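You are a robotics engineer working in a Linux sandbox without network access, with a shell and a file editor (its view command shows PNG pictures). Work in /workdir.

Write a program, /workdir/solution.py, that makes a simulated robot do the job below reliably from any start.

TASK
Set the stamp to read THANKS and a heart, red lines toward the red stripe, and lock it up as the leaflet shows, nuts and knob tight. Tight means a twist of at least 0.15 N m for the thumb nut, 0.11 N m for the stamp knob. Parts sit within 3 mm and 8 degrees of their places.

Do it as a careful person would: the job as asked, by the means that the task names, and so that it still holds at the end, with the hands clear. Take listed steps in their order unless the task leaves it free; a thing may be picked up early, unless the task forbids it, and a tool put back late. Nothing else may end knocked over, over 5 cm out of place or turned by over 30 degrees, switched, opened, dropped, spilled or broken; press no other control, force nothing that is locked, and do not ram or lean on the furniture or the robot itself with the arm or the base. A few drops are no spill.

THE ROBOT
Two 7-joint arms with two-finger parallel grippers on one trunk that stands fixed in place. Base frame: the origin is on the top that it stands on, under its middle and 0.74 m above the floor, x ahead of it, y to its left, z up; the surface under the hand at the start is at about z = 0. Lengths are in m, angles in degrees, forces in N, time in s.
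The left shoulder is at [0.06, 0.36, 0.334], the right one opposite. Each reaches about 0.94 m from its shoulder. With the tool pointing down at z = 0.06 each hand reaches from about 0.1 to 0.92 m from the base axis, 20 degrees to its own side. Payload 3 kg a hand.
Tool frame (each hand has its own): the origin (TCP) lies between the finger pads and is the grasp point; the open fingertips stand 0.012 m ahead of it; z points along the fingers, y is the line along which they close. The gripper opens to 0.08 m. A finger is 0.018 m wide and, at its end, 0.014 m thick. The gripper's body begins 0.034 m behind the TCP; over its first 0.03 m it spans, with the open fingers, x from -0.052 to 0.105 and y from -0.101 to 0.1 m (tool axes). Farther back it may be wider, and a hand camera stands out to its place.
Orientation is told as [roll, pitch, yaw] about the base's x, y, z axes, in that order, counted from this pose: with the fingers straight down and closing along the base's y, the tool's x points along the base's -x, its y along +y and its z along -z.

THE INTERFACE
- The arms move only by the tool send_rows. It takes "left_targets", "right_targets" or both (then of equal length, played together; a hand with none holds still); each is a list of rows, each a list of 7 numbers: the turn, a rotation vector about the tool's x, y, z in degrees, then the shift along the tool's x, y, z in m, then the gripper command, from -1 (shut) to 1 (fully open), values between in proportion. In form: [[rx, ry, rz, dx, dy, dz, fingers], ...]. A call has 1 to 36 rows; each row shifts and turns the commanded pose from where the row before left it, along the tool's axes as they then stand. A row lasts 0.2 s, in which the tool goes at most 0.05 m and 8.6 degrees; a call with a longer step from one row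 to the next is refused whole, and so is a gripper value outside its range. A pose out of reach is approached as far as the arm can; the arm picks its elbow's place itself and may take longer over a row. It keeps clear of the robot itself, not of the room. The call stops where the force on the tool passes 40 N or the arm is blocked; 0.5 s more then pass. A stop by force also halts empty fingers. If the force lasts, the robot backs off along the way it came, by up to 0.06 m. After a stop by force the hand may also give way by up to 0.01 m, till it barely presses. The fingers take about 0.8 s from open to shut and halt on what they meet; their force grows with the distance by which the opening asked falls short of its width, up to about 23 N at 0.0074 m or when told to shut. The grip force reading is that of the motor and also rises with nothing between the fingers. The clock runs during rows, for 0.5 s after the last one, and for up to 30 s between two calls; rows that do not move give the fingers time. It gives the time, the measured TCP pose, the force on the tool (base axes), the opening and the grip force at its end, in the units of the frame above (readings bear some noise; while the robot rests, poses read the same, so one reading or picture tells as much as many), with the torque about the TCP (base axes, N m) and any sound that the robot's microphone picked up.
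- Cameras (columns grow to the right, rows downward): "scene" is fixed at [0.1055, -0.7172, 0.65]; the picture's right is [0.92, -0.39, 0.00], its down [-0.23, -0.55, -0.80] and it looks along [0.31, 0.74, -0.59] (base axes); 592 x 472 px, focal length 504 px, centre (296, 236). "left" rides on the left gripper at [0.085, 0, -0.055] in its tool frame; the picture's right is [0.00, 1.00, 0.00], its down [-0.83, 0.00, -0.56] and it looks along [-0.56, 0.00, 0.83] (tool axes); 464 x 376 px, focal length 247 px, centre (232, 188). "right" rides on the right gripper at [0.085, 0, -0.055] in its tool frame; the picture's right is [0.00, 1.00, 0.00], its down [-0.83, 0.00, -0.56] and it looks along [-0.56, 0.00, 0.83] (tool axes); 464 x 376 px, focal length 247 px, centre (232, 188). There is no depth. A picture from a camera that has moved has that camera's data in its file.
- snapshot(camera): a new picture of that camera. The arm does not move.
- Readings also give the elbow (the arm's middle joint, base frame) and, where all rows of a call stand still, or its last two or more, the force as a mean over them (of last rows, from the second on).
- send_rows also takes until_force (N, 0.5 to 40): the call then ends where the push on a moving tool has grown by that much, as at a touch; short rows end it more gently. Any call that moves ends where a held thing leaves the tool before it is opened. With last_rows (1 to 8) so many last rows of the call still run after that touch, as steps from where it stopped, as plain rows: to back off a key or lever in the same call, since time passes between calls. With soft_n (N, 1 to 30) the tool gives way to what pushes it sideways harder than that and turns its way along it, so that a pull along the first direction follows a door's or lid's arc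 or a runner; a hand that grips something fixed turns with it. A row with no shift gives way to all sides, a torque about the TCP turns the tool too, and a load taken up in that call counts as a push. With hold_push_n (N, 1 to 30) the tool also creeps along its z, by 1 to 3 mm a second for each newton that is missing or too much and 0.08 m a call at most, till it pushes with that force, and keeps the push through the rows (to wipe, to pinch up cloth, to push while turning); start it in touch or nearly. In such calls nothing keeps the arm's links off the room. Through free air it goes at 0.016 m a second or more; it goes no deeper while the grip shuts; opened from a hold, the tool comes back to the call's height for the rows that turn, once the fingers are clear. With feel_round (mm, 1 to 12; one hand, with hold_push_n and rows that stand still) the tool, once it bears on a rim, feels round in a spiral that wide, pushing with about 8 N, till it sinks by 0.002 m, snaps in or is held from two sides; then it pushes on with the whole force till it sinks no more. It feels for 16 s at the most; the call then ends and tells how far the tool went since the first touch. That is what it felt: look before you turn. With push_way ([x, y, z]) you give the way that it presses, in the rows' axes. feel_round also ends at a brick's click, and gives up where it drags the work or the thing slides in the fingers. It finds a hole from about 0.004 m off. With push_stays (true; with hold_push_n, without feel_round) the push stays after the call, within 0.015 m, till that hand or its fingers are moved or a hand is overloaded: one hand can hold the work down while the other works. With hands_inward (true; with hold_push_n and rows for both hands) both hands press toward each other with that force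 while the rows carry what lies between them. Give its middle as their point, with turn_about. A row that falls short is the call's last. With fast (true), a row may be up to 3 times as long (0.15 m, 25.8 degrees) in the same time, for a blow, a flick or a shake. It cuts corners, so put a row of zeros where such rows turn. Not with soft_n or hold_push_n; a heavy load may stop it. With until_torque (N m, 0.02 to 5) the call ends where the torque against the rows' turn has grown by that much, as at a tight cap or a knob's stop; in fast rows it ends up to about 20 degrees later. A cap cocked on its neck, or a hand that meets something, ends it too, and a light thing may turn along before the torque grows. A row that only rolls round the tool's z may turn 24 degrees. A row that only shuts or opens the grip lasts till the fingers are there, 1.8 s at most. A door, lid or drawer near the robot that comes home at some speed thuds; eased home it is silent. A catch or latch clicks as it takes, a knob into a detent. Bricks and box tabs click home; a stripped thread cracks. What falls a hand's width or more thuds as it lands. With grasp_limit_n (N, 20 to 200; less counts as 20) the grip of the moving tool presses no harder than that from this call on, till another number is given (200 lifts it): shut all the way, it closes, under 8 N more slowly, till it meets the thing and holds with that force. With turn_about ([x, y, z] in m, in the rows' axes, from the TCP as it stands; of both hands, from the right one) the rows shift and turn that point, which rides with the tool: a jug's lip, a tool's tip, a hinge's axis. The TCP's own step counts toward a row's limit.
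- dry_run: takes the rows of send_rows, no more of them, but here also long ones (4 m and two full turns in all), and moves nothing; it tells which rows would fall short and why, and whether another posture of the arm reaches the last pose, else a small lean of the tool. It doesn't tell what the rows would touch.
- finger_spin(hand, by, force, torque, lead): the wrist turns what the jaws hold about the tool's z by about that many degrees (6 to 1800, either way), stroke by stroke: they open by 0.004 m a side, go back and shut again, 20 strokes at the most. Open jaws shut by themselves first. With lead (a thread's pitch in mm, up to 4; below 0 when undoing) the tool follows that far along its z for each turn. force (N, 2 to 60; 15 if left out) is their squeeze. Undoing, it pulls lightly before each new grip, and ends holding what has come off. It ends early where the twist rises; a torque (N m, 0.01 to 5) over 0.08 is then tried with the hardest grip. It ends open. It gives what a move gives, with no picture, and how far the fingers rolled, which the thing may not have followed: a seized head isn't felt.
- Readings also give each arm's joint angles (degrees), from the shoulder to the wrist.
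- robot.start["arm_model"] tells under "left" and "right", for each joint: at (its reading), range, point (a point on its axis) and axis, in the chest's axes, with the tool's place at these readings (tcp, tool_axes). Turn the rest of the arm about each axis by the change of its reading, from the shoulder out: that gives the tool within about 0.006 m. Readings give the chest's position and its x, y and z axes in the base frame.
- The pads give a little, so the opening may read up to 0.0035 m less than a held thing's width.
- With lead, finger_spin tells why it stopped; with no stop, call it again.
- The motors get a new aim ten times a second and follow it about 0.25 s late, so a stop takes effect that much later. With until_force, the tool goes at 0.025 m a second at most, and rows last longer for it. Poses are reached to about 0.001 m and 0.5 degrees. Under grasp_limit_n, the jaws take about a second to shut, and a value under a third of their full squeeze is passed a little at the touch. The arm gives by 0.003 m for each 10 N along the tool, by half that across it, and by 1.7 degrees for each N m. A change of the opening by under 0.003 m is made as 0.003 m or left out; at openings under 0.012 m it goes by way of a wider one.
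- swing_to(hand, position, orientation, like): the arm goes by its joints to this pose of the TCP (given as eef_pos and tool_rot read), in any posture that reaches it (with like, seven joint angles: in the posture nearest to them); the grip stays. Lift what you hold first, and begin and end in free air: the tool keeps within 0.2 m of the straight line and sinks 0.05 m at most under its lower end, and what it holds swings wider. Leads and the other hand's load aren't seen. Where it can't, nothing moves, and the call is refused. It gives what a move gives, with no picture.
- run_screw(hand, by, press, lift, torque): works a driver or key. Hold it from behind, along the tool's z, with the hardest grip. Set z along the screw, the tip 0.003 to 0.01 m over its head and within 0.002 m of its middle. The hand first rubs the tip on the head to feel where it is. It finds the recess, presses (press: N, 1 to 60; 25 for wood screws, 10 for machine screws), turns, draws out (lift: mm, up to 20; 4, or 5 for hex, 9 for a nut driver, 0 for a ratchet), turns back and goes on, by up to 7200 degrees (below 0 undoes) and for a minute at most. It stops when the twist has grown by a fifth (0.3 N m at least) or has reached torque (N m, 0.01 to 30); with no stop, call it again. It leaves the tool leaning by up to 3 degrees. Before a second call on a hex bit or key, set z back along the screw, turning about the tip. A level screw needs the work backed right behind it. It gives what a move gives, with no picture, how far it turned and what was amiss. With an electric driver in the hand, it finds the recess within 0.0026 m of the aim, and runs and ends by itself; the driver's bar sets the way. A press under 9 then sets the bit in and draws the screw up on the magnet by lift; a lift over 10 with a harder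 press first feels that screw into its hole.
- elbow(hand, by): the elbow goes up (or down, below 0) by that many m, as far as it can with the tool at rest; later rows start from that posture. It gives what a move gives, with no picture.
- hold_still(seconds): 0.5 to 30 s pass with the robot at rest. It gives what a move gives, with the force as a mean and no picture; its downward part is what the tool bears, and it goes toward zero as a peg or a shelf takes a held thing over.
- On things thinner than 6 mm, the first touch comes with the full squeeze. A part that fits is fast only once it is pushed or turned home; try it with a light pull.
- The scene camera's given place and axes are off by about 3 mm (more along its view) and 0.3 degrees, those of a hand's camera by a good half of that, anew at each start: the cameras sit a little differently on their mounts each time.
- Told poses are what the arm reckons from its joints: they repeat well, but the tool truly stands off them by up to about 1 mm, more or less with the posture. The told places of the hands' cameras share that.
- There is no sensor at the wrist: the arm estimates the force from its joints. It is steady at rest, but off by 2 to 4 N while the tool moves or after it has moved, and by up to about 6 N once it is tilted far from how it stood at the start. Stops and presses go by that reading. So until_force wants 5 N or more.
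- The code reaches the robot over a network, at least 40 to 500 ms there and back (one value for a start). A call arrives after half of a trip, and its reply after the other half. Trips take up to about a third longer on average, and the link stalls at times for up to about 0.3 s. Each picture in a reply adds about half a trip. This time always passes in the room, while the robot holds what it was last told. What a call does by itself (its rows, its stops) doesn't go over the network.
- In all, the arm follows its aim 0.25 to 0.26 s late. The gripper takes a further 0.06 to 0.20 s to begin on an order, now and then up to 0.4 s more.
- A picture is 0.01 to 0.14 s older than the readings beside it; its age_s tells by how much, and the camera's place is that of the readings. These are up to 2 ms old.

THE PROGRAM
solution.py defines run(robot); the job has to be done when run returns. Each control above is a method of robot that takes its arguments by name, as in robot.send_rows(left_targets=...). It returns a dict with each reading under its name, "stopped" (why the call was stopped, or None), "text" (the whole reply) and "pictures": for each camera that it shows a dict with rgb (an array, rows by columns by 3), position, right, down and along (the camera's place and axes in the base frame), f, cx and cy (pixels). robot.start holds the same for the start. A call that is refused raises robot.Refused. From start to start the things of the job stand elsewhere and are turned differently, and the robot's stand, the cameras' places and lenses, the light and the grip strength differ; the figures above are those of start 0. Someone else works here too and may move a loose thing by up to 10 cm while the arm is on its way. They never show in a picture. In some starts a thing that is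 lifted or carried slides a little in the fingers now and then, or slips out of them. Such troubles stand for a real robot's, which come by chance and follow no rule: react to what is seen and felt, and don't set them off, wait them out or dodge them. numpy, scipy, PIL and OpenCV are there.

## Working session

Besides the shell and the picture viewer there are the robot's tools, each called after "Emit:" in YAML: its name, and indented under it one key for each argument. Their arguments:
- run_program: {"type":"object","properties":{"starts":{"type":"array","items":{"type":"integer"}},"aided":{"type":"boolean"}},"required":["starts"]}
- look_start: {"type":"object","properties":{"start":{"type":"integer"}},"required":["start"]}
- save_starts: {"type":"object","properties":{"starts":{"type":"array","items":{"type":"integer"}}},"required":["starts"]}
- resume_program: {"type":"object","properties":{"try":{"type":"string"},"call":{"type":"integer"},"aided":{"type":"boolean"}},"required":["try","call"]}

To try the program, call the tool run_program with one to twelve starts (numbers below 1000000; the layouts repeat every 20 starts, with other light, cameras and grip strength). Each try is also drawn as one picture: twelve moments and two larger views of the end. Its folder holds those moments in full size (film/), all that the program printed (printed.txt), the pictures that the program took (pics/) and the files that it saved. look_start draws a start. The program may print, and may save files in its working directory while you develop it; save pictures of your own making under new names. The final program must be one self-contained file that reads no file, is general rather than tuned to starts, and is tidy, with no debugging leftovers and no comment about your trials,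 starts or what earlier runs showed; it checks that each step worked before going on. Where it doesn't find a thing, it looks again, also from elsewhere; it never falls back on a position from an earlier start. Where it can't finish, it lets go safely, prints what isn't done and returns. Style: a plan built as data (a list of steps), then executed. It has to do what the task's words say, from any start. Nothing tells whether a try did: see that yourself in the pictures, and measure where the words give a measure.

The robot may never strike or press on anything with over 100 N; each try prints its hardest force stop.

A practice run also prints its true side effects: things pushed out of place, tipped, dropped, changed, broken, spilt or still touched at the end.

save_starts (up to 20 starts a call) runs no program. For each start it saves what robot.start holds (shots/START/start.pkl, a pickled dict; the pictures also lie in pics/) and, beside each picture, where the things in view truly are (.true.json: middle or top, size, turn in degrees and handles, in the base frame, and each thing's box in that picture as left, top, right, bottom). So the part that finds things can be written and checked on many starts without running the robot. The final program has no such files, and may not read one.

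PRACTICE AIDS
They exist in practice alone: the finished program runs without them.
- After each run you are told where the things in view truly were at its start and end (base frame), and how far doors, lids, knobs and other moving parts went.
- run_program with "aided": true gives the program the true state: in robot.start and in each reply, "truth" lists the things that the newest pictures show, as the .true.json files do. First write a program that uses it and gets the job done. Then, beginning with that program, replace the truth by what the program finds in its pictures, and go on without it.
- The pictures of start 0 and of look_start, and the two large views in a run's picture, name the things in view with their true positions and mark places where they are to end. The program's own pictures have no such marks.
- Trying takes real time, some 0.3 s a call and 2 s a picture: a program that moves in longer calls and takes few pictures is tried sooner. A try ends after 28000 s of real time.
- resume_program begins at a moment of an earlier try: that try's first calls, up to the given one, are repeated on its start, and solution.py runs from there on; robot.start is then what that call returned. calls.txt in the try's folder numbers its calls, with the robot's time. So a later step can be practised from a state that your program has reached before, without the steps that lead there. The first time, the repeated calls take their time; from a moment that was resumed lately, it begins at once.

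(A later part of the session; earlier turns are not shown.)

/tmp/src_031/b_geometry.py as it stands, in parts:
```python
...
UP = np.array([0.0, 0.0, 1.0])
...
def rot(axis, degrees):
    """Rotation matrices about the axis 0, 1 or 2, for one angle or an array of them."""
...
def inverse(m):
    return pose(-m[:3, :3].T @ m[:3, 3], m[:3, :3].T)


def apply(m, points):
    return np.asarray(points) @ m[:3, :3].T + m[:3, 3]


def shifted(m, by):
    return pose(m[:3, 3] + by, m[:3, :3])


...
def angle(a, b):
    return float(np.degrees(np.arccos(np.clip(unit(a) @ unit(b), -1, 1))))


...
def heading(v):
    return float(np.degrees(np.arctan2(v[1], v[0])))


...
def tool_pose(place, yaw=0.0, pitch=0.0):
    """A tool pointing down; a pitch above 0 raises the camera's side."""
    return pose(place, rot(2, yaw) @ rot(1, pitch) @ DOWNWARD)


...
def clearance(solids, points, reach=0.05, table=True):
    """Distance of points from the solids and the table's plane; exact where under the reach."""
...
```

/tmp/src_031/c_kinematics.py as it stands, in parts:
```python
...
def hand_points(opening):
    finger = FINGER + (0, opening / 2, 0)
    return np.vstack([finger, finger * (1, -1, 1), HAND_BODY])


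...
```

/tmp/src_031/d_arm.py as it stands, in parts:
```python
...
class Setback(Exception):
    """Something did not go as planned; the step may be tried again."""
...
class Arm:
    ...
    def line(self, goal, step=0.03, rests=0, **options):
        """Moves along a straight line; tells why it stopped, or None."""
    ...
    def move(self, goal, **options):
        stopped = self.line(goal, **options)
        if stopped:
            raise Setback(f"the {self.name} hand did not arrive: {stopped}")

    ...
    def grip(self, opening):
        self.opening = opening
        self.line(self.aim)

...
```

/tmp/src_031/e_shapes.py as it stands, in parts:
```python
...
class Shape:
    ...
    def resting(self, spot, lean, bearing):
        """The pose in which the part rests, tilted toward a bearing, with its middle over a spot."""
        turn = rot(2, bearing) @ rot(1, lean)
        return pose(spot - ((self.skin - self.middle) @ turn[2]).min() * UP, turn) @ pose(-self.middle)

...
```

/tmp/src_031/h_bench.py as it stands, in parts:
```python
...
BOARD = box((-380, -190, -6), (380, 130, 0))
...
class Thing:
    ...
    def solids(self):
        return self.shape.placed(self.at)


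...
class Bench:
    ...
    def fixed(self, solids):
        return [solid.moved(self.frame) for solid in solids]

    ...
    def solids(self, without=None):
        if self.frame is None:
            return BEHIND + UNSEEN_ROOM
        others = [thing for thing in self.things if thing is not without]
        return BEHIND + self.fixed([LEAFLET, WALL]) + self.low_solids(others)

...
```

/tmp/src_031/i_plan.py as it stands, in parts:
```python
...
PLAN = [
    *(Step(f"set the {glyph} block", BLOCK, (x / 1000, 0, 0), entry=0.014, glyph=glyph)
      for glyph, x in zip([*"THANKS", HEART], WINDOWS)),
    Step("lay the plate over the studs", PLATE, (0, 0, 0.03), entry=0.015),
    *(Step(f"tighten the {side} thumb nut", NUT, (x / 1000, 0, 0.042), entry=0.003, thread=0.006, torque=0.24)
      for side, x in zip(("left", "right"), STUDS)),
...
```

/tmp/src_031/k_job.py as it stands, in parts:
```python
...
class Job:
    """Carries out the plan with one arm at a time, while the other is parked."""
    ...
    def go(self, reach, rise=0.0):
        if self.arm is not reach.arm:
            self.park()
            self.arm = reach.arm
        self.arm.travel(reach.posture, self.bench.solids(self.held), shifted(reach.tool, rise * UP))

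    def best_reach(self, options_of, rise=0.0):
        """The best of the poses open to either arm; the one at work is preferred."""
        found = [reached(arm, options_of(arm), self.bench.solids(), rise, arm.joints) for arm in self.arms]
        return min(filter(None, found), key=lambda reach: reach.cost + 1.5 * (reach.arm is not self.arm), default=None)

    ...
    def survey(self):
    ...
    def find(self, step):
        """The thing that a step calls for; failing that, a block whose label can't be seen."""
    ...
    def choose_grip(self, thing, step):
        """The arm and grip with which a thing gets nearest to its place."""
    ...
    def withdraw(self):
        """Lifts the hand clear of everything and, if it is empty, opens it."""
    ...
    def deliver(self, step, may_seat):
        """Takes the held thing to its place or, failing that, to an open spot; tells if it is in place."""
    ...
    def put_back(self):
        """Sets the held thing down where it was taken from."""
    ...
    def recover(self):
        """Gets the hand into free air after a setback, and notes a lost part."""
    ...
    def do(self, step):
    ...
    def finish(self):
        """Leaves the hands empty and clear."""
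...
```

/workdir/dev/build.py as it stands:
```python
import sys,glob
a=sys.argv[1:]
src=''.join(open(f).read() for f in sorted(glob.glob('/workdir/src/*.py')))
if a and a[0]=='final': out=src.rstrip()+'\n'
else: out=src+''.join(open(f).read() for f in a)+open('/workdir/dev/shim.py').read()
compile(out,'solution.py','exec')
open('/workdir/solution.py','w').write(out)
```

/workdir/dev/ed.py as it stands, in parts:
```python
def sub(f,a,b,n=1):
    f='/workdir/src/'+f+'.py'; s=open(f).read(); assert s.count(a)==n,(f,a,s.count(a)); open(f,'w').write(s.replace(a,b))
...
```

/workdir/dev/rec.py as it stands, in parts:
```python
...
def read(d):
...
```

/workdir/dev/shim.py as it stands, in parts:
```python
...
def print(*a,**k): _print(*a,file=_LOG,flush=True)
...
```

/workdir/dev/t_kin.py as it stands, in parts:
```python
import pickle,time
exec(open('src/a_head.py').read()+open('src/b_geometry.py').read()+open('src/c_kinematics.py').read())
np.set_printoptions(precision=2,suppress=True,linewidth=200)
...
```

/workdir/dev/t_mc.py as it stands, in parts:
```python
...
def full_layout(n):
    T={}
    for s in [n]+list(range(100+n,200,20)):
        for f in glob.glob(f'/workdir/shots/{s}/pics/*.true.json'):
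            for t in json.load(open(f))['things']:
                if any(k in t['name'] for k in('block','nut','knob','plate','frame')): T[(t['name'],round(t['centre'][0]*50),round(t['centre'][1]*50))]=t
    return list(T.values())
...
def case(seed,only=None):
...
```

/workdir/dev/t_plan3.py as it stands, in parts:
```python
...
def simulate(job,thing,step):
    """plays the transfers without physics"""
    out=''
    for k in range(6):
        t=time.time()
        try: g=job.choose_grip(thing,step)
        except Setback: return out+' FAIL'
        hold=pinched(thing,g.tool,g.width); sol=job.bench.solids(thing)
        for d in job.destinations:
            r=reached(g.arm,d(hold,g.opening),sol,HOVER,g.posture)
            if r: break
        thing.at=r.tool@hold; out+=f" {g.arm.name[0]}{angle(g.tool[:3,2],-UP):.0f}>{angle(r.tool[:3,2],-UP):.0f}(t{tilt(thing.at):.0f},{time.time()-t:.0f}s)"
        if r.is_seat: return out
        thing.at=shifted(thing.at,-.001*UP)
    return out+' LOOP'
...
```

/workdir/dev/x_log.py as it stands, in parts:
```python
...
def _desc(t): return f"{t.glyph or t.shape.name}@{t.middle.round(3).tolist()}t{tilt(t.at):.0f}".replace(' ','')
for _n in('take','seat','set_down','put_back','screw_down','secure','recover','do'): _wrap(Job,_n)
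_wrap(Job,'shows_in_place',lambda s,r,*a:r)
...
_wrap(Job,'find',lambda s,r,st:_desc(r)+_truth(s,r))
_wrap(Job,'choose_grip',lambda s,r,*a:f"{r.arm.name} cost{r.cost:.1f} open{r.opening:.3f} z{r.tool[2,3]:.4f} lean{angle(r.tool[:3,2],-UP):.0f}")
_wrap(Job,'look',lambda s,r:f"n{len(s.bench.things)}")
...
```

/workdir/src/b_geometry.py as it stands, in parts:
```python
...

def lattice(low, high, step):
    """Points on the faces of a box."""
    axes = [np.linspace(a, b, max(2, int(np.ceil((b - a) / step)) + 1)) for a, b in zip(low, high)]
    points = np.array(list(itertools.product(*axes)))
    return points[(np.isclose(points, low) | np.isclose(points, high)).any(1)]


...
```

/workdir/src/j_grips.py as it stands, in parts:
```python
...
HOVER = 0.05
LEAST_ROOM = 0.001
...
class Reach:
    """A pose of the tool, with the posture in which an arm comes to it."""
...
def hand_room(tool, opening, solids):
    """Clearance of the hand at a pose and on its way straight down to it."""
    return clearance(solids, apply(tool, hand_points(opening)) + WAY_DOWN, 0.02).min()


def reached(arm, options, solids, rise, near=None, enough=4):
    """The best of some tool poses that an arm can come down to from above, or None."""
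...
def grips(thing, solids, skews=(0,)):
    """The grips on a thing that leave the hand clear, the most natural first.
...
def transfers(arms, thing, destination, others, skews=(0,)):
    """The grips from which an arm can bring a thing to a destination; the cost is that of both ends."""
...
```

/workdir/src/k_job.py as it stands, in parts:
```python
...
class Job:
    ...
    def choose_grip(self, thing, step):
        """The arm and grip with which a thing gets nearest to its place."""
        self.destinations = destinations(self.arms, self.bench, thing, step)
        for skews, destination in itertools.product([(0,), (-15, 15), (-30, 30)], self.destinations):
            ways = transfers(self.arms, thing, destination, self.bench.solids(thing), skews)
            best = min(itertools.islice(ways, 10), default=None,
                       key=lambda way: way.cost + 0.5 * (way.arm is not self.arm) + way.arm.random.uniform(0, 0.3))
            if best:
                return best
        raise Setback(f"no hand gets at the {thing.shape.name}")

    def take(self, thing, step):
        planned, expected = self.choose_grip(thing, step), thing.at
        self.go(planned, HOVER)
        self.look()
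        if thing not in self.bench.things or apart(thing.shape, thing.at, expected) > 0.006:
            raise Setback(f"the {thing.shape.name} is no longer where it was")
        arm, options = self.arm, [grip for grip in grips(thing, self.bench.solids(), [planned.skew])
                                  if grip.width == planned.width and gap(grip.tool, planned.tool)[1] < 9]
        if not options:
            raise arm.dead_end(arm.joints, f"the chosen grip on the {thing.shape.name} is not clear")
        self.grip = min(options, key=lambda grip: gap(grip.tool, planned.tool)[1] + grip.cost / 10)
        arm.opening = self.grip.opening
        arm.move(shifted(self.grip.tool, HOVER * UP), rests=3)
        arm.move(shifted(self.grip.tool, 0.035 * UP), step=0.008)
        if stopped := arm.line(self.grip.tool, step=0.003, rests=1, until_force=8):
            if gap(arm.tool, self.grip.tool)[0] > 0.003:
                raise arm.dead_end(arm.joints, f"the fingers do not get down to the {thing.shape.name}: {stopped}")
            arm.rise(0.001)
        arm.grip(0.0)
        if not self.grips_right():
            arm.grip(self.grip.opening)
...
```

Emit:
resume_program:
  try: "032_start564"
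  call: 298
  aided: true

```text
start 564: the program ran to its end; ended at 683 s after 32 calls; force stops 0; side effects: none; picture: runs/034_start564/film.png
truly, at the start (base frame, m): letter k block middle [0.412, 0.338, 0.021], turned -75.0 degrees; heart block middle [0.212, 0.219, 0.021], turned -142.0 degrees; letter a block middle [0.289, 0.339, 0.021], turned -38.0 degrees; letter s block middle [0.294, 0.083, 0.021], turned 24.0 degrees; letter t block middle [0.461, -0.028, 0.021], turned -152.0 degrees; letter n block middle [0.198, 0.035, 0.021], turned -98.0 degrees; letter h block middle [0.172, -0.025, 0.021], turned 80.0 degrees; locking plate middle [0.428, -0.338, 0.022], turned 34.0 degrees; thumb nut middle [0.278, -0.225, 0.013], turned -90.0 degrees; thumb nut middle [0.298, -0.294, 0.013], turned -12.0 degrees; stamp knob middle [0.278, -0.355, 0.028], turned -90.0 degrees; stamp leaflet middle [0.593, -0.04, 0.133], turned -90.0 degrees; stamp frame middle [0.353, -0.04, 0.029], turned -90.0 degrees; letter e block middle [0.408, 0.141, 0.021], turned -90.0 degrees; stamp parts board middle [0.323, -0.04, 0.008], turned -90.0 degrees; letter r block middle [0.268, 0.265, 0.021], turned 0.0 degrees
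truly, at the end (base frame, m): letter k block middle [0.353, -0.061, 0.021], turned -90.0 degrees; heart block middle [0.353, -0.103, 0.021], turned -90.0 degrees; letter a block middle [0.353, -0.019, 0.021], turned -90.0 degrees; letter s block middle [0.353, -0.082, 0.021], turned -90.0 degrees; letter t block middle [0.353, 0.023, 0.021], turned -90.0 degrees; letter n block middle [0.353, -0.04, 0.021], turned -90.0 degrees; letter h block middle [0.353, 0.002, 0.021], turned -90.0 degrees; locking plate middle [0.353, -0.04, 0.044], turned 90.0 degrees; thumb nut middle [0.354, 0.048, 0.049], turned -111.0 degrees; thumb nut middle [0.243, -0.321, 0.013], turned -13.0 degrees; stamp knob middle [0.278, -0.355, 0.028], turned -90.0 degrees; teal stitched napkin middle [0.286, 0.552, 0.001], its own corners [[0.418, 0.43, 0.001], [0.409, 0.674, 0.002], [0.163, 0.668, 0.001], [0.171, 0.424, 0.003]], 100% lying open
CRASH ent call last):
  File "solution.py", line 2005, in run
    try: _run(_Spy(robot))
         ~~~~^^^^^^^^^^^^^
  File "solution.py", line 1960, in run
    job.survey(); b=job.bench
    ~~~~~~~~~~^^
  File "solution.py", line 1936, in g
    r=f(self,*a,**k)
  File "solution.py", line 1618, in survey
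    raise NotFound("the frame is not to be found")
<run_path>.NotFound: the frame is not to be found
```

```bash
cd /workdir && python3 - <<'E'
import sys;sys.path.insert(0,'/workdir/dev')
from t_mc import *
for n in range(20):
    for t in full_layout(n):
        if 'nut' in t['name'] and t['tilt']>3: print(n,t['centre'],t['tilt'],t['foot_top_z'])
E
cat /tmp/mc_c.txt | wc -l; grep -h -E 'FAIL|LOOP|Error' /tmp/mc_c.txt | cut -c1-200
```

```text
5 [0.539, -0.249, 0.011] 52 [-0.006, 0.027]
9 [0.377, -0.275, 0.01] 48 [-0.006, 0.026]
121
4076 L3 s2 block way t90 fr[-38. -41.] base[ 0.312 -0.002  0.015] gap5  FAIL
4106 L9 s8 nut way t180 fr[-26. -36.] base[0.367 0.136 0.012] gap4  FAIL
```

```bash
cd /workdir && pkill -f t_mc.py; cat > dev/t_mc2.py <<'E'
"""t_mc2.py SEED COUNT: only whether some arm reaches some grip"""
import sys;sys.path.insert(0,'/workdir/dev')
from t_mc import *
for seed in range(int(sys.argv[1]),int(sys.argv[1])+int(sys.argv[2])):
    c=case(seed)
    if not c: continue
    job,th,step,desc=c; S=job.bench.solids()
    ok=any(reached(a,[g],S,HOVER) for sk in [(0,),(-15,15),(-30,30)] for g in grips(th,S,sk) for a in job.arms)
    print(desc,'ok' if ok else 'FAIL',flush=True)
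E
export OMP_NUM_THREADS=1; (timeout 540 python3 dev/t_mc2.py 10000 4000 > /tmp/mc_a.txt 2>&1 &); timeout 540 python3 dev/t_mc2.py 20000 4000 > /tmp/mc_b.txt 2>&1; cat /tmp/mc_[ab].txt | awk '{print $5}' | sort | uniq -c; grep -h -E 'FAIL|LOOP|Error' /tmp/mc_[ab].txt | cut -c1-200
```

```text
    587 drop
    540 move
    379 way
10011 L14 s5 block way t90 fr[-26. -40.] base[0.363 0.086 0.015] gap3 FAIL
10222 L15 s10 knob way t76 fr[115. -38.] base[ 0.315 -0.155  0.022] gap1 FAIL
10321 L15 s5 block drop t90 fr[ 62. -42.] base[ 0.311 -0.102  0.015] gap5 FAIL
10336 L6 s1 block way t90 fr[-46. -38.] base[0.315 0.006 0.015] gap1 FAIL
10710 L17 s0 block drop t90 fr[-124.  124.] base[0.477 0.134 0.015] gap1 FAIL
10724 L8 s2 block drop t90 fr[-306. -175.] base[0.228 0.416 0.015] gap42 FAIL
20073 L14 s1 block way t90 fr[ -8. -39.] base[0.364 0.068 0.015] gap2 FAIL
20135 L6 s1 block drop t90 fr[-406.  -77.] base[0.276 0.366 0.009] gap50 FAIL
20437 L5 s10 knob way t76 fr[ 49. -43.] base[ 0.36  -0.039  0.022] gap5 FAIL
20582 L18 s0 block way t90 fr[28. 44.] base[ 0.447 -0.018  0.015] gap8 FAIL
```

```bash
cd /workdir && python3 - <<'E'
import sys;sys.path.insert(0,'dev')
from ed import *
open('src/j_grips.py','a').write('''

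def ways_out(arms, bench, thing):
    """Level shifts that would bring a hemmed-in thing to where a hand gets at it, the best first."""
    others, obstacles, found = bench.solids(thing), bench.obstacles(thing) + bench.plinths, []
    for length, bearing in itertools.product((0.03, 0.06), range(0, 360, 30)):
        shift = length * rot(2, bearing)[:, 0]
        path = apply(thing.at, thing.shape.skin) + np.linspace(0, 1, 9)[:, None, None] * shift
        room = clearance(obstacles, path, table=False).min(1)
        meets_board = clearance(bench.fixed([BOARD]), path[-1] + 0.003 * UP).min() < 0
        if room.min() > min(room[0], 0.005) - 0.0005 and not meets_board:
            moved = Thing(thing.shape, shifted(thing.at, shift))
            options = grips(moved, others + moved.solids)
            costs = [reach.cost for arm in arms if (reach := reached(arm, options, others, HOVER, enough=1))]
            if costs:
                found.append((min(costs) + 30 * length - 100 * min(room[-1], 0.03), shift))
    return [shift for _, shift in sorted(found, key=lambda entry: entry[0])]


def touches(thing, shift, others):
    """Tool poses with the shut fingertips just over a thing's top, which stay clear through a shift."""
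    top, options = outermost(apply(thing.at, thing.shape.skin), UP) + 0.003 * UP, []
    for yaw, pitch in itertools.product(range(-180, 180, 30), range(-30, 51, 10)):
        tool = tool_pose((0, 0, 0), yaw, pitch)
        tool = shifted(tool, top - outermost(apply(tool, hand_points(0)), -UP))
        if all(hand_room(shifted(tool, part * shift - 0.003 * UP), 0, others) > LEAST_ROOM for part in (0, 0.5, 1)):
            options.append(Reach(abs(pitch) / 12 + abs(yaw) / 360, tool, 0.0))
    return options
''')
sub('b_geometry','''def lattice(low, high, step):''','''def outermost(points, direction):
    """The middle of those points that lie farthest in a direction."""
    along = points @ direction
    return points[along > along.max() - 0.001].mean(0)


def lattice(low, high, step):''')
sub('k_job','''            if best:
                return best
        raise Setback(f"no hand gets at the {thing.shape.name}")

    def take(self, thing, step):
        planned, expected = self.choose_grip(thing, step), thing.at
''','''            if best:
                return best
        return None

    def drag(self, thing, shift):
        """Draws a thing along the surface with the shut fingertips on its top; tells if a hand got there."""
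        options = touches(thing, shift, self.bench.solids(thing))
        reach = self.best_reach(lambda arm: options, HOVER)
        if reach:
            self.go(reach, HOVER)
            self.arm.grip(0.0)
            self.arm.move(shifted(reach.tool, 0.004 * UP), step=0.006, until_force=8)
            self.arm.line(shifted(reach.tool, -0.006 * UP), step=0.001, rests=1, until_force=5)
            self.arm.line(shifted(self.arm.aim, shift), step=0.003, rests=1, until_force=15)
            self.withdraw()
        return reach is not None

    def take(self, thing, step):
        planned, expected = self.choose_grip(thing, step), thing.at
        if planned is None:
            if any(self.drag(thing, shift) for shift in ways_out(self.arms, self.bench, thing)):
                raise Setback(f"the {thing.shape.name} had to be drawn into the open")
            raise Setback(f"no hand gets at the {thing.shape.name}")
''')
sub('k_job','''        """The arm and grip with which a thing gets nearest to its place."""''','''        """The arm and grip with which a thing gets nearest to its place, or None."""''')
s=open('dev/t_plan3.py').read().replace('''        try: g=job.choose_grip(thing,step)
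        except Setback: return out+' FAIL'
''','''        g=job.choose_grip(thing,step)
        if g is None:
            for sh in ways_out(job.arms,job.bench,thing):
                o=touches(thing,sh,job.bench.solids(thing)); r=job.best_reach(lambda a:o,HOVER)
                if r: break
            else: return out+' FAIL'
            thing.at=shifted(thing.at,sh); out+=f" drag{r.arm.name[0]}{angle(r.tool[:3,2],-UP):.0f}{(sh[:2]*1000).round()}({time.time()-t:.0f}s)"; continue
''');open('dev/t_plan3.py','w').write(s)
s=open('dev/x_log.py').read().replace("lambda s,r,*a:f\"{r.arm.name} cost","lambda s,r,*a:r and f\"{r.arm.name} cost").replace("'recover','do')","'recover','do','drag')");open('dev/x_log.py','w').write(s)
E
export OMP_NUM_THREADS=1; (timeout 560 python3 dev/t_mc.py 10011,10222,10321,10336,10710,4076 > /tmp/mc_a.txt 2>&1 &) ; timeout 560 python3 dev/t_mc.py 10724,20073,20135,20437,20582,4106 > /tmp/mc_b.txt 2>&1; sleep 20; cat /tmp/mc_[ab].txt | cut -c1-220
```

```text
10011 L14 s5 block way t90 fr[-26. -40.] base[0.363 0.086 0.015] gap3  dragl0[-30.   0.](36s) l30>60(t0,3s) r0>0(t0,1s)
10222 L15 s10 knob way t76 fr[115. -38.] base[ 0.315 -0.155  0.022] gap1  dragl0[-15. -26.](20s) l35>41(t0,2s) l0>0(t0,2s)
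10321 L15 s5 block drop t90 fr[ 62. -42.] base[ 0.311 -0.102  0.015] gap5  dragl0[-26.  15.](33s) l0>0(t90,19s) r30>60(t0,3s) l0>0(t0,1s)
10336 L6 s1 block way t90 fr[-46. -38.] base[0.315 0.006 0.015] gap1  dragl0[-30.   0.](28s) r30>60(t0,2s) l0>0(t0,0s)
10710 L17 s0 block drop t90 fr[-124.  124.] base[0.477 0.134 0.015] gap1  dragl10[-60.   0.](14s) l0>0(t90,52s) r50>40(t0,1s) l0>0(t0,1s)
4076 L3 s2 block way t90 fr[-38. -41.] base[ 0.312 -0.002  0.015] gap5  dragr0[-30.   0.](28s) l0>0(t90,20s) l30>60(t0,1s) l0>0(t0,1s)
10724 L8 s2 block drop t90 fr[-306. -175.] base[0.228 0.416 0.015] gap42  dragr40[26. 15.](58s) l45>45(t90,35s) l35>55(t0,2s) r0>0(t0,1s)
20073 L14 s1 block way t90 fr[ -8. -39.] base[0.364 0.068 0.015] gap2  dragl0[-30. -52.](25s) l0>0(t90,10s) r30>60(t0,1s) l0>0(t0,0s)
20135 L6 s1 block drop t90 fr[-406.  -77.] base[0.276 0.366 0.009] gap50  dragl50[60.  0.](40s) r0>0(t90,31s) l50>40(t0,1s) r0>0(t0,0s)
20437 L5 s10 knob way t76 fr[ 49. -43.] base[ 0.36  -0.039  0.022] gap5  dragr0[-30.   0.](28s) r15>61(t0,2s) l0>0(t0,3s)
20582 L18 s0 block way t90 fr[28. 44.] base[ 0.447 -0.018  0.015] gap8  dragr0[30.  0.](23s) l30>60(t0,2s) l0>0(t0,1s)
```

```bash
cd /workdir && cat /tmp/mc_b.txt | tail -2 | cut -c1-200; pgrep -f t_mc.py; cat > dev/x_stage.py <<'E'


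# ======== dev: staged hard cases; the case is chosen by where the frame and T block are
class Stop(Exception): pass
def lay(job,step,at,lean):
    """brings the step's part to rest in about the pose at"""
    for _ in range(8):
        try:
            th=job.find(step); dest=partial(set_downs,th.shape,lean,[(at,0)])
            ways=list(itertools.islice(transfers(job.arms,th,dest,job.bench.solids(th)),6))
            if not ways: print('no way to lay'); return None
            w=min(ways,key=lambda w:w.cost); cg=job.choose_grip; job.choose_grip=lambda *a:w
            try: job.take(th,step)
            finally: del job.choose_grip
            job.destinations=[dest]; job.deliver(step,True); return job.find(step)
        except Setback as e: print('stage:',e); job.recover()
def run(robot):
    global closing_lines
    job=Job(robot)
    try:
        job.survey(); b=job.bench; F=b.frame
        def no_seat(step,reach): raise Stop
        for kind in ('b','n','k'):
            print('#### case',kind)
            step={'b':PLAN[0],'n':PLAN[8],'k':PLAN[10]}[kind]; sh=step.shape; lean={'b':90,'n':90,'k':76}[kind]
            cands=[(x,y) for y in(-.085,.085) for x in(0,-.03,.03,-.06,.06)] if kind!='n' else [(x,y) for y in(-.1,-.06,0,.06) for x in(.16,.2,.24,-.16)]
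            th=None
            for x,y in cands:
                for bearing in (135,45,-45,-135):
                    at=sh.resting(apply(F,(x,y,0)),lean,heading(F[:3,0])+bearing)
                    if th is None and clearance(b.obstacles(None),apply(at,sh.skin),table=False).min()>.03: th=lay(job,step,at,lean) or False
                if th is False: th=None
                if th: break
            if not th: continue
            if kind!='n':
                yy=apply(inverse(F)@th.at,sh.skin)[:,1]; d=-np.sign(yy.mean())*(np.abs(yy).min()-.0215)
                print('push to frame',d,job.drag(th,F[:3,1]*d))
            else:
                cl=closing_lines; first=[1]
                def closing_lines(t): 
                    w=cl(t); return w[-1:] if first and t is th else w
                tk=job.take
                def take(*a): tk(*a); first.clear()
                job.take=take
            if kind!='b': job.seat=no_seat
            try: job.do(step); print('done:',step.title)
            except Stop: print('done: would seat'); job.put_back()
            job.__dict__.pop('take',None)
    finally:
        job.finish()
E
python3 dev/build.py dev/x_log.py dev/x_stage.py
```

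```text
20437 L5 s10 knob way t76 fr[ 49. -43.] base[ 0.36  -0.039  0.022] gap5  dragr0[-30.   0.](28s) r15>61(t0,2s) l0>0(t0,3s)
20582 L18 s0 block way t90 fr[28. 44.] base[ 0.447 -0.018  0.015] gap8  dragr0[30.  0.](23s) l30>60(t0,2s) l0>0(t0,1s)
```

Emit:
run_program:
  starts: [80,81,85,92]
  aided: true

```text
start 80: the program ran to its end; ended at 497 s after 194 calls; force stops 0; side effects: none; picture: runs/035_start80/film.png
truly, at the start (base frame, m): letter k block middle [0.409, 0.352, 0.021], turned -124.0 degrees; heart block middle [0.293, 0.149, 0.021], turned 91.0 degrees; letter a block middle [0.244, 0.28, 0.021], turned -72.0 degrees; letter s block middle [0.287, 0.031, 0.021], turned 21.0 degrees; letter t block middle [0.491, 0.211, 0.021], turned 7.0 degrees; letter n block middle [0.322, 0.367, 0.021], turned -148.0 degrees; letter h block middle [0.393, 0.267, 0.021], turned 133.0 degrees; locking plate middle [0.422, -0.222, 0.021], turned -117.0 degrees; thumb nut middle [0.353, -0.09, 0.013], turned 102.0 degrees; thumb nut middle [0.501, -0.27, 0.013], turned 41.0 degrees; stamp knob middle [0.327, -0.352, 0.021], turned -38.0 degrees; stamp leaflet middle [0.643, 0.01, 0.133], turned -90.0 degrees; stamp frame middle [0.403, 0.01, 0.029], turned -90.0 degrees; stamp parts board middle [0.373, 0.01, 0.008], turned -90.0 degrees; letter e block middle [0.458, 0.191, 0.021], turned -90.0 degrees; letter r block middle [0.318, 0.315, 0.021], turned 0.0 degrees
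truly, at the end (base frame, m): letter k block middle [0.409, 0.352, 0.021], turned -124.0 degrees; heart block middle [0.293, 0.149, 0.021], turned 91.0 degrees; letter a block middle [0.244, 0.28, 0.021], turned -72.0 degrees; letter s block middle [0.287, 0.031, 0.021], turned 21.0 degrees; letter t block middle [0.491, 0.211, 0.021], turned 7.0 degrees; letter n block middle [0.322, 0.367, 0.021], turned -148.0 degrees; letter h block middle [0.393, 0.267, 0.021], turned 133.0 degrees; locking plate middle [0.422, -0.222, 0.021], turned -117.0 degrees; thumb nut middle [0.332, -0.185, 0.013], turned -158.0 degrees; thumb nut middle [0.501, -0.27, 0.013], turned 41.0 degrees; stamp knob middle [0.293, -0.058, 0.028], turned -33.0 degrees; teal stitched napkin middle [0.336, 0.602, 0.001], its own corners [[0.468, 0.48, 0.001], [0.459, 0.724, 0.002], [0.213, 0.718, 0.001], [0.221, 0.474, 0.003]], 100% lying open; letter r block middle [0.318, 0.315, 0.021], turned 0.0 degrees

start 81: the program ran to its end; ended at 328 s after 149 calls; force stops 0; side effects: none; picture: runs/035_start81/film.png
truly, at the start (base frame, m): letter k block middle [0.288, 0.146, 0.021], turned -100.0 degrees; heart block middle [0.26, 0.02, 0.021], turned 122.0 degrees; letter a block middle [0.328, 0.404, 0.015], turned -180.0 degrees; letter s block middle [0.192, -0.013, 0.021], turned -11.0 degrees; letter t block middle [0.313, 0.235, 0.021], turned 60.0 degrees; letter n block middle [0.297, 0.024, 0.021], turned 18.0 degrees; letter h block middle [0.183, 0.05, 0.021], turned -63.0 degrees; locking plate middle [0.372, -0.225, 0.02], turned -89.0 degrees; thumb nut middle [0.447, -0.248, 0.013], turned -129.0 degrees; thumb nut middle [0.299, -0.189,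 0.013], turned -179.0 degrees; stamp knob middle [0.312, -0.313, 0.021], turned 132.0 degrees; letter e block middle [0.408, 0.191, 0.021], turned -90.0 degrees; stamp leaflet middle [0.593, 0.01, 0.133], turned -90.0 degrees; letter r block middle [0.268, 0.315, 0.021], turned 0.0 degrees; stamp frame middle [0.353, 0.01, 0.029], turned -90.0 degrees; stamp parts board middle [0.323, 0.01, 0.008], turned -90.0 degrees
truly, at the end (base frame, m): letter k block middle [0.288, 0.146, 0.021], turned -100.0 degrees; heart block middle [0.26, 0.02, 0.021], turned 122.0 degrees; letter a block middle [0.328, 0.404, 0.015], turned -180.0 degrees; letter s block middle [0.192, -0.013, 0.021], turned -11.0 degrees; letter t block middle [0.313, 0.235, 0.021], turned 60.0 degrees; letter n block middle [0.297, 0.024, 0.021], turned 18.0 degrees; letter h block middle [0.183, 0.05, 0.021], turned -63.0 degrees; locking plate middle [0.372, -0.225, 0.02], turned -89.0 degrees; thumb nut middle [0.447, -0.248, 0.013], turned -129.0 degrees; thumb nut middle [0.299, -0.187, 0.013], turned -179.0 degrees; stamp knob middle [0.242, -0.099, 0.028], turned 26.0 degrees; teal stitched napkin middle [0.286, 0.602, 0.001], its own corners [[0.418, 0.48, 0.001], [0.409, 0.724, 0.002], [0.162, 0.718, 0.001], [0.171, 0.474, 0.003]], 100% lying open

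start 85: the program ran to its end; ended at 395 s after 140 calls; force stops 1, the hardest at 40 N; side effects: none; picture: runs/035_start85/film.png
truly, at the start (base frame, m): letter k block middle [0.25, 0.315, 0.021], turned -178.0 degrees; heart block middle [0.426, 0.343, 0.021], turned -17.0 degrees; letter a block middle [0.333, 0.255, 0.021], turned 62.0 degrees; letter s block middle [0.251, 0.036, 0.021], turned 145.0 degrees; letter t block middle [0.436, 0.231, 0.021], turned 5.0 degrees; letter n block middle [0.34, -0.012, 0.021], turned 0.0 degrees; letter h block middle [0.254, 0.22, 0.021], turned 103.0 degrees; locking plate middle [0.33, -0.15, 0.014], turned 1.0 degrees; thumb nut middle [0.382, -0.283, 0.013], turned 10.0 degrees; thumb nut middle [0.539, -0.249, 0.011], turned -86.0 degrees; stamp knob middle [0.343, -0.078, 0.021], turned 137.0 degrees; stamp leaflet middle [0.643, 0.01, 0.133], turned -90.0 degrees; letter r block middle [0.318, 0.315, 0.021], turned 0.0 degrees; letter e block middle [0.458, 0.191, 0.021], turned -90.0 degrees; teal stitched napkin middle [0.336, 0.602, 0.001], its own corners [[0.468, 0.48, 0.001], [0.459, 0.724, 0.002], [0.213, 0.718, 0.001], [0.221, 0.474, 0.003]], 100% lying open; stamp frame middle [0.403, 0.01, 0.029], turned -90.0 degrees
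truly, at the end (base frame, m): letter k block middle [0.25, 0.315, 0.021], turned -178.0 degrees; heart block middle [0.426, 0.343, 0.021], turned -17.0 degrees; letter a block middle [0.333, 0.255, 0.021], turned 62.0 degrees; letter s block middle [0.251, 0.036, 0.021], turned 145.0 degrees; letter t block middle [0.436, 0.231, 0.021], turned 5.0 degrees; letter n block middle [0.34, -0.012, 0.021], turned 0.0 degrees; letter h block middle [0.254, 0.22, 0.021], turned 103.0 degrees; locking plate middle [0.33, -0.15, 0.014], turned 1.0 degrees; thumb nut middle [0.382, -0.283, 0.013], turned 10.0 degrees; thumb nut middle [0.252, -0.066, 0.013], turned 22.0 degrees; stamp knob middle [0.343, -0.078, 0.021], turned 137.0 degrees; teal stitched napkin middle [0.336, 0.602, 0.001], its own corners [[0.468, 0.48, 0.001], [0.459, 0.724, 0.002], [0.213, 0.718, 0.001], [0.221, 0.474, 0.003]], 100% lying open; letter r block middle [0.318, 0.315, 0.021], turned 0.0 degrees

start 92: the program ran to its end; ended at 302 s after 128 calls; force stops 0; side effects: none; picture: runs/035_start92/film.png
truly, at the start (base frame, m): letter k block middle [0.271, -0.009, 0.021], turned 154.0 degrees; heart block middle [0.343, 0.014, 0.021], turned -121.0 degrees; letter a block middle [0.271, 0.172, 0.021], turned 60.0 degrees; letter s block middle [0.303, 0.044, 0.021], turned -180.0 degrees; letter t block middle [0.47, 0.006, 0.021], turned -70.0 degrees; letter n block middle [0.322, -0.156, 0.021], turned 23.0 degrees; letter h block middle [0.253, 0.088, 0.021], turned 46.0 degrees; locking plate middle [0.459, -0.442, 0.02], turned -102.0 degrees; thumb nut middle [0.496, -0.333, 0.013], turned 15.0 degrees; thumb nut middle [0.396, -0.392, 0.013],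 turned 152.0 degrees; stamp knob middle [0.346, -0.448, 0.021], turned -147.0 degrees; stamp leaflet middle [0.643, -0.09, 0.133], turned -90.0 degrees; letter e block middle [0.458, 0.091, 0.021], turned -90.0 degrees; stamp frame middle [0.403, -0.09, 0.029], turned -90.0 degrees; stamp parts board middle [0.373, -0.09, 0.008], turned -90.0 degrees; letter r block middle [0.318, 0.215, 0.021], turned 0.0 degrees
truly, at the end (base frame, m): letter k block middle [0.271, -0.009, 0.021], turned 154.0 degrees; heart block middle [0.343, 0.014, 0.021], turned -121.0 degrees; letter a block middle [0.271, 0.172, 0.021], turned 60.0 degrees; letter s block middle [0.303, 0.044, 0.021], turned -180.0 degrees; letter t block middle [0.47, 0.006, 0.021], turned -70.0 degrees; letter n block middle [0.322, -0.156, 0.021], turned 23.0 degrees; letter h block middle [0.253, 0.088, 0.021], turned 46.0 degrees; locking plate middle [0.459, -0.442, 0.02], turned -102.0 degrees; thumb nut middle [0.496, -0.333, 0.013], turned 15.0 degrees; thumb nut middle [0.396, -0.392, 0.013], turned 152.0 degrees; stamp knob middle [0.254, -0.1, 0.028], turned 4.0 degrees; teal stitched napkin middle [0.336, 0.502, 0.001], its own corners [[0.468, 0.38, 0.001], [0.459, 0.624, 0.002], [0.213, 0.618, 0.001], [0.221, 0.374, 0.003]], 100% lying open
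```

```bash
cd /workdir && for s in 80 81 85 92; do echo "=== $s"; grep -v -E '^  #|^  hold|^< look cpu|^> (take|recover|set_down|do)|^< (survey|refit)' runs/035_start$s/log.txt | uniq -c | grep -v look_at_hold | cut -c5-150 | grep -v -B0 '^ *[0-9]* < find.*cpu0\.[0-9] T@\[0.4[0-9]*,0.2' | awk '!/no way to lay/ || !seen[$0]++' | awk '!/< find/ || !s[substr($0,index($0,"@"),12)]++' | head -40; done
```

```text
=== 80
  1 #### case b
  1 < find cpu2.7 T@[0.491,0.211,0.021]t0| letter t block err(tool) [-0.3  0.1 -0.1] tilt 0.0/0 yaw 6.9/7.0
  1 no way to lay
  1 #### case n
  1 < find cpu0.7 nut@[0.354,-0.091,0.012]t0| thumb nut err(tool) [-0.7 -1.1  0.2] tilt 0.0/0 yaw -0.1/102.0
  1 < find cpu0.7 nut@[0.353,-0.09,0.012]t0| thumb nut err(tool) [-0.3 -0.2  0.4] tilt 0.0/0 yaw -0.1/102.0
  1 < find cpu2.1 nut@[0.303,-0.231,0.018]t90| thumb nut err(tool) [ 0.1 -0.1 -0.8] tilt 90.0/90 yaw 138.0/134.0
  1 < find cpu2.0 nut@[0.302,-0.23,0.018]t90| thumb nut err(tool) [ 0.8  0.5 -0.5] tilt 90.0/90 yaw 135.4/134.0
  1 < choose_grip cpu34.1 left cost0.9 open0.027 z0.0208 lean0
  1 < find cpu2.2 nut@[0.292,-0.239,0.018]t90| thumb nut err(tool) [ 0.5  0.5 -0.6] tilt 90.0/90 yaw 119.8/121.0
  1 < choose_grip cpu10.9 left cost5.6 open0.038 z0.0218 lean15
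  1 < find cpu1.6 nut@[0.332,-0.186,0.013]t0| thumb nut err(tool) [-0.3 -0.   0.4] tilt 0.0/0 yaw -0.0/-158.0
  1 < choose_grip cpu2.8 left cost1.3 open0.038 z0.0200 lean0
  1 done: would seat
  1 > put_back
  1 #### case k
  1 < find cpu3.8 knob@[0.327,-0.353,0.022]t76| stamp knob err(tool) [ 0.9 -0.5 -0.3] tilt 76.0/76 yaw 142.1/-38.0
  1 < find cpu0.7 knob@[0.316,-0.014,0.022]t76| stamp knob err(tool) [-0.4 -0.  -0.9] tilt 76.0/75 yaw -139.3/101.0
  1 > drag knob 
  1 push to frame 0.04308266862433734 True
  1 < choose_grip cpu2.3 left cost8.4 open0.048 z0.0246 lean35
  1 < find cpu1.4 knob@[0.293,-0.058,0.028]t0| stamp knob err(tool) [-0.1 -0.  -0. ] tilt 0.0/0 yaw 120.2/-33.0
  1 < choose_grip cpu2.4 left cost0.9 open0.048 z0.0400 lean0
  1 done: would seat
  1 > put_back
  1 real time 615.0318291187286 cpu 176.545334733
=== 81
  1 #### case b
  1 < find cpu2.9 T@[0.313,0.235,0.021]t0| letter t block err(tool) [0.1 0.1 0.1] tilt 0.0/0 yaw 60.1/60.0
  1 no way to lay
  1 #### case n
  1 < find cpu0.5 nut@[0.299,-0.189,0.013]t0| thumb nut err(tool) [0.  0.4 0.6] tilt 0.0/0 yaw 0.1/-179.0
  1 > put_back
  1 < find cpu2.8 nut@[0.298,-0.187,0.013]t0| thumb nut err(tool) [ 1.1 -0.5  1. ] tilt 0.0/0 yaw 0.1/176.0
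  1 < choose_grip cpu0.7 left cost2.4 open0.038 z0.0200 lean0
  1 done: would seat
  1 > put_back
  1 #### case k
  1 < find cpu3.2 knob@[0.311,-0.313,0.022]t76| stamp knob err(tool) [ 1.4  0.4 -0.2] tilt 76.0/76 yaw -46.1/132.0
  1 < find cpu1.1 knob@[0.271,-0.055,0.022]t76| stamp knob err(tool) [ 0.2 -0.2 -0.7] tilt 76.0/75 yaw 39.3/-79.0
  1 > drag knob 
  1 push to frame 0.03768855925169313 True
  1 < choose_grip cpu2.7 left cost8.2 open0.048 z0.0246 lean25
  1 < find cpu2.1 knob@[0.242,-0.099,0.028]t0| stamp knob err(tool) [0.7 0.2 0.3] tilt 0.0/0 yaw -179.9/26.0
  1 < choose_grip cpu2.7 left cost0.9 open0.048 z0.0400 lean0
  1 done: would seat
  1 > put_back
  1 real time 433.76422095298767 cpu 121.53183778
=== 85
  1 #### case b
  1 < find cpu4.0 T@[0.436,0.231,0.021]t0| letter t block err(tool) [0.3 0.1 0.1] tilt 0.0/0 yaw 5.2/5.0
  1 no way to lay
  1 #### case n
  1 looking round: the right arm did not arrive: stopped (right hand): the force on the tool passed its limit at 40 N (the readings are from after
  1 looking round: the right arm did not arrive: None
  1 < find cpu6.6 nut@[0.54,-0.249,0.01]t48| thumb nut err(tool) [-1.   0.7  0.9] tilt 48.0/52 yaw -10.5/-86.0
  1 < find cpu1.2 nut@[0.303,-0.23,0.018]t90| thumb nut err(tool) [ 0.7  0.1 -0.5] tilt 90.0/90 yaw -45.3/-45.0
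  1 < find cpu1.5 nut@[0.302,-0.23,0.018]t90| thumb nut err(tool) [ 0.9 -0.4 -0.5] tilt 90.0/90 yaw -44.6/-45.0
  1 < choose_grip cpu35.7 left cost1.2 open0.027 z0.0208 lean0
  1 < find cpu2.2 nut@[0.293,-0.261,0.018]t90| thumb nut err(tool) [ 0.7  0.1 -0.5] tilt 90.0/90 yaw -59.3/-60.0
  1 < choose_grip cpu11.9 left cost6.2 open0.038 z0.0208 lean10
  1 < find cpu3.7 nut@[0.252,-0.066,0.012]t0| thumb nut err(tool) [0.7 0.  0.9] tilt 0.0/0 yaw -0.0/22.0
  1 < choose_grip cpu2.7 left cost1.2 open0.038 z0.0200 lean0
  1 done: would seat
  1 > put_back
  1 #### case k
  1 < find cpu1.7 knob@[0.342,-0.079,0.022]t76| stamp knob err(tool) [ 1.1 -0.6 -0.3] tilt 76.0/74 yaw -100.5/137.0
  1 real time 571.0594036579132 cpu 192.944199768
=== 92
  1 #### case b
  1 < find cpu3.3 T@[0.469,0.006,0.021]t0| letter t block err(tool) [0.6 0.4 0.2] tilt 0.0/0 yaw -70.6/-70.0
  1 no way to lay
  1 < find cpu3.1 T@[0.47,0.006,0.021]t0| letter t block err(tool) [0.3 0.  0.1] tilt 0.0/0 yaw -70.8/-70.0
  1 #### case n
  1 < find cpu2.2 nut@[0.496,-0.332,0.012]t0| thumb nut err(tool) [-0.5  0.7  0.4] tilt 0.0/0 yaw 0.1/15.0
  1 #### case k
  1 < find cpu3.1 knob@[0.346,-0.449,0.022]t76| stamp knob err(tool) [ 0.2 -0.7 -0.7] tilt 76.0/76 yaw 32.9/-147.0
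  1 < find cpu3.0 knob@[0.312,-0.086,0.022]t76| stamp knob err(tool) [ 0.1  0.2 -0.7] tilt 76.0/75 yaw 50.9/168.0
  1 > drag knob 
  1 push to frame 0.04744414227022286 True
  1 < choose_grip cpu2.2 right cost7.5 open0.048 z0.0246 lean40
  1 < find cpu1.6 knob@[0.253,-0.099,0.028]t0| stamp knob err(tool) [0.5 0.  0.2] tilt 0.0/0 yaw -149.8/4.0
  1 < choose_grip cpu2.0 left cost1.5 open0.048 z0.0400 lean0
  1 done: would seat
  1 > put_back
  1 real time 421.48832726478577 cpu 138.137468729
```

```bash
cd /workdir && n=$(grep -n 'passed its limit' runs/035_start85/log.txt | head -1 | cut -d: -f1); sed -n "$((n-12)),$((n+16))p" runs/035_start85/log.txt | grep -v -E 'no way|snapshot|< look' | cut -c1-330; echo; for s in 80 81 92; do n=$(grep -n '> drag' runs/035_start$s/log.txt | head -1 | cut -d: -f1); sed -n "$((n)),$((n+12))p" runs/035_start$s/log.txt | grep -E 'send_rows|find' | sed 's/ J\[[^]]*\]//' | cut -c1-200; echo; done
```

```text
< find cpu4.6 T@[0.436,0.231,0.021]t0| letter t block err(tool) [0.  0.4 0. ] tilt 0.0/0 yaw 5.5/5.0
  #43 swing_to r t134 [0.4835,0.2309,0.0933] [0.2,24.0,0.0] F[-1.8,0.2,-0.7] w0.08 J[40,62,18,57,3,77,49] dJ1  
< find cpu4.6 T@[0.436,0.231,0.021]t0| letter t block err(tool) [-0.   0.4  0. ] tilt 0.0/0 yaw 5.2/5.0
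#### case n
  #45 swing_to r t142 [0.5059,0.1035,0.1056] [-1.4,24.1,-10.5] F[-0.4,0.8,0.1] w0.08 J[28,43,16,90,8,65,48] dJ1  
  #46 swing_to r t144 [0.5248,-0.0279,0.1029] [-0.6,22.7,-25.2] F[-1.0,1.7,-2.2] w0.08 J[19,30,13,112,15,53,46] dJ1  
  #47 swing_to r t145 [0.5402,-0.1015,0.1008] [0.0,22.7,-34.5] F[-1.0,1.7,-0.8] w0.08 J[13,26,11,118,19,49,44] dJ5  ['stops so far: 1, the hardest at 40 N', 'stopped (right hand): the force on the tool passed its limit at 40 N (the readings are from after the stop); the commanded pose is now the measured on']
looking round: the right arm did not arrive: stopped (right hand): the force on the tool passed its limit at 40 N (the readings are from after the stop); the commanded pose is now the measured one
  #48 swing_to r t147 [0.5496,-0.1895,0.0974] [3.6,21.1,-42.3] F[-14.7,12.6,14.2] w0.08 J[6,22,8,127,24,43,38] dJ5  ['stops so far: 1, the hardest at 40 N']
looking round: the right arm did not arrive: None
  #49 swing_to r t148 [0.5593,-0.2836,0.1819] [0.0,23.9,-60.2] F[0.9,3.0,-1.1] w0.08 J[-7,11,10,127,24,55,47] dJ1  ['stops so far: 1, the hardest at 40 N']
< find cpu6.6 nut@[0.54,-0.249,0.01]t48| thumb nut err(tool) [-1.   0.7  0.9] tilt 48.0/52 yaw -10.5/-86.0
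> take nut tighten the left thumb nut
  #51 swing_to r t158 [0.3975,-0.596,0.3609] [0.2,-0.2,-0.1] F[-0.5,0.5,-1.1] w0.08 J[-34,-25,-1,140,0,65,-34] dJ2  ['stops so far: 1, the hardest at 40 N']
  #52 swing_to l t160 [0.4478,0.3143,0.2774] [-0.3,-7.3,-5.7] F[1.7,-1.3,0.5] w0.08 J[7,-27,0,157,0,43,1] dJ0  ['stops so far: 1, the hardest at 40 N']
  #53 swing_to l t162 [0.4951,0.0309,0.1794] [4.7,-15.4,-21.3] F[1.3,-1.0,-0.3] w0.08 J[40,9,-2,136,-22,22,36] dJ0  ['stops so far: 1, the hardest at 40 N']
  #54 swing_to l t165 [0.5429,-0.2498,0.0669] [0.0,-29.9,-8.8] F[2.4,-1.8,-1.0] w0.08 J[64,55,-14,83,-26,25,71] dJ0  ['stops so far: 1, the hardest at 40 N']
  #56 send_rows l t169 [0.5419,-0.2499,0.0683] [0.0,-29.9,-9.7] F[1.5,-2.3,-0.5] w0.0374 J[64,54,-14,83,-26,25,70]  ['stops so far: 1, the hardest at 40 N']
  #57 send_rows l t170 [0.5419,-0.2496,0.0538] [0.0,-29.9,-9.6] F[1.4,-3.8,-1.3] w0.0374 J[64,56,-14,82,-26,24,71]  ['stops so far: 1, the hardest at 40 N']

  #151 send_rows l t391 [0.3086,-0.0209,0.106] [0.0,0.1,0.1] F[1.8,0.5,1.9] w0.0  
  #152 send_rows l t394 [0.3083,-0.0209,0.0596] [0.1,0.1,0.1] F[0.6,-0.8,1.3] w0.0 {'until_force': 8} 
  #153 send_rows l t397 [0.3089,-0.0214,0.0526] [0.0,0.1,0.1] F[-0.4,0.6,1.9] w0.0 {'until_force': 5} ["stopped in row 12 (left hand): the force on the tool changed by as much as was asked; the comman
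  #154 send_rows l t400 [0.3336,-0.0238,0.0587] [-0.3,0.1,0.1] F[0.0,0.0,1.8] w0.0 {'until_force': 15} ["stopped in row 10 (left hand): the force on the tool changed by as much as was asked; the comma
  #155 send_rows l t401 [0.3337,-0.0245,0.0822] [-0.3,0.1,0.1] F[2.1,-1.0,1.6] w0.0  
  #156 send_rows l t403 [0.3337,-0.0244,0.0824] [-0.3,0.1,0.1] F[3.0,0.9,1.1] w0.0799  

  #105 send_rows l t238 [0.2796,-0.0494,0.1061] [0.0,0.2,0.1] F[1.3,0.9,0.1] w0.0  
  #106 send_rows l t240 [0.2797,-0.0496,0.0601] [0.0,0.2,0.1] F[0.5,0.1,0.9] w0.0 {'until_force': 8} 
  #107 send_rows l t243 [0.2792,-0.0502,0.0523] [0.0,0.2,0.1] F[0.4,0.6,2.8] w0.0 {'until_force': 5} ["stopped in row 10 (left hand): the force on the tool changed by as much as was asked; the command
  #108 send_rows l t246 [0.3169,-0.0495,0.0525] [0.0,0.2,0.1] F[-1.2,0.8,0.4] w0.0 {'until_force': 15} 
  #109 send_rows l t248 [0.3166,-0.0491,0.0818] [0.0,0.1,0.1] F[2.5,-0.6,0.0] w0.0  
  #110 send_rows l t249 [0.3167,-0.0491,0.0816] [0.0,0.2,0.1] F[2.4,-0.3,0.0] w0.0794  

  #84 send_rows r t199 [0.3183,-0.0781,0.1064] [-0.1,0.0,-0.1] F[1.0,-1.9,-0.4] w0.0  
  #85 send_rows r t202 [0.3182,-0.0785,0.0596] [-0.1,0.0,-0.1] F[1.1,-2.3,-0.7] w0.0 {'until_force': 8} 
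  #86 send_rows r t205 [0.3183,-0.0778,0.0525] [-0.1,0.0,-0.1] F[1.6,-0.1,-0.1] w0.0 {'until_force': 5} ["stopped in row 12 (right hand): the force on the tool changed by as much as was asked; the com
  #87 send_rows r t209 [0.3666,-0.0779,0.052] [-0.1,0.0,-0.1] F[0.5,-0.5,1.1] w0.0 {'until_force': 15} 
  #88 send_rows r t210 [0.3663,-0.0785,0.0825] [0.0,0.0,-0.1] F[1.0,-1.3,-1.3] w0.0  
  #89 send_rows r t212 [0.3663,-0.0784,0.0823] [-0.1,0.0,-0.1] F[1.0,-1.3,-1.2] w0.0801  
```

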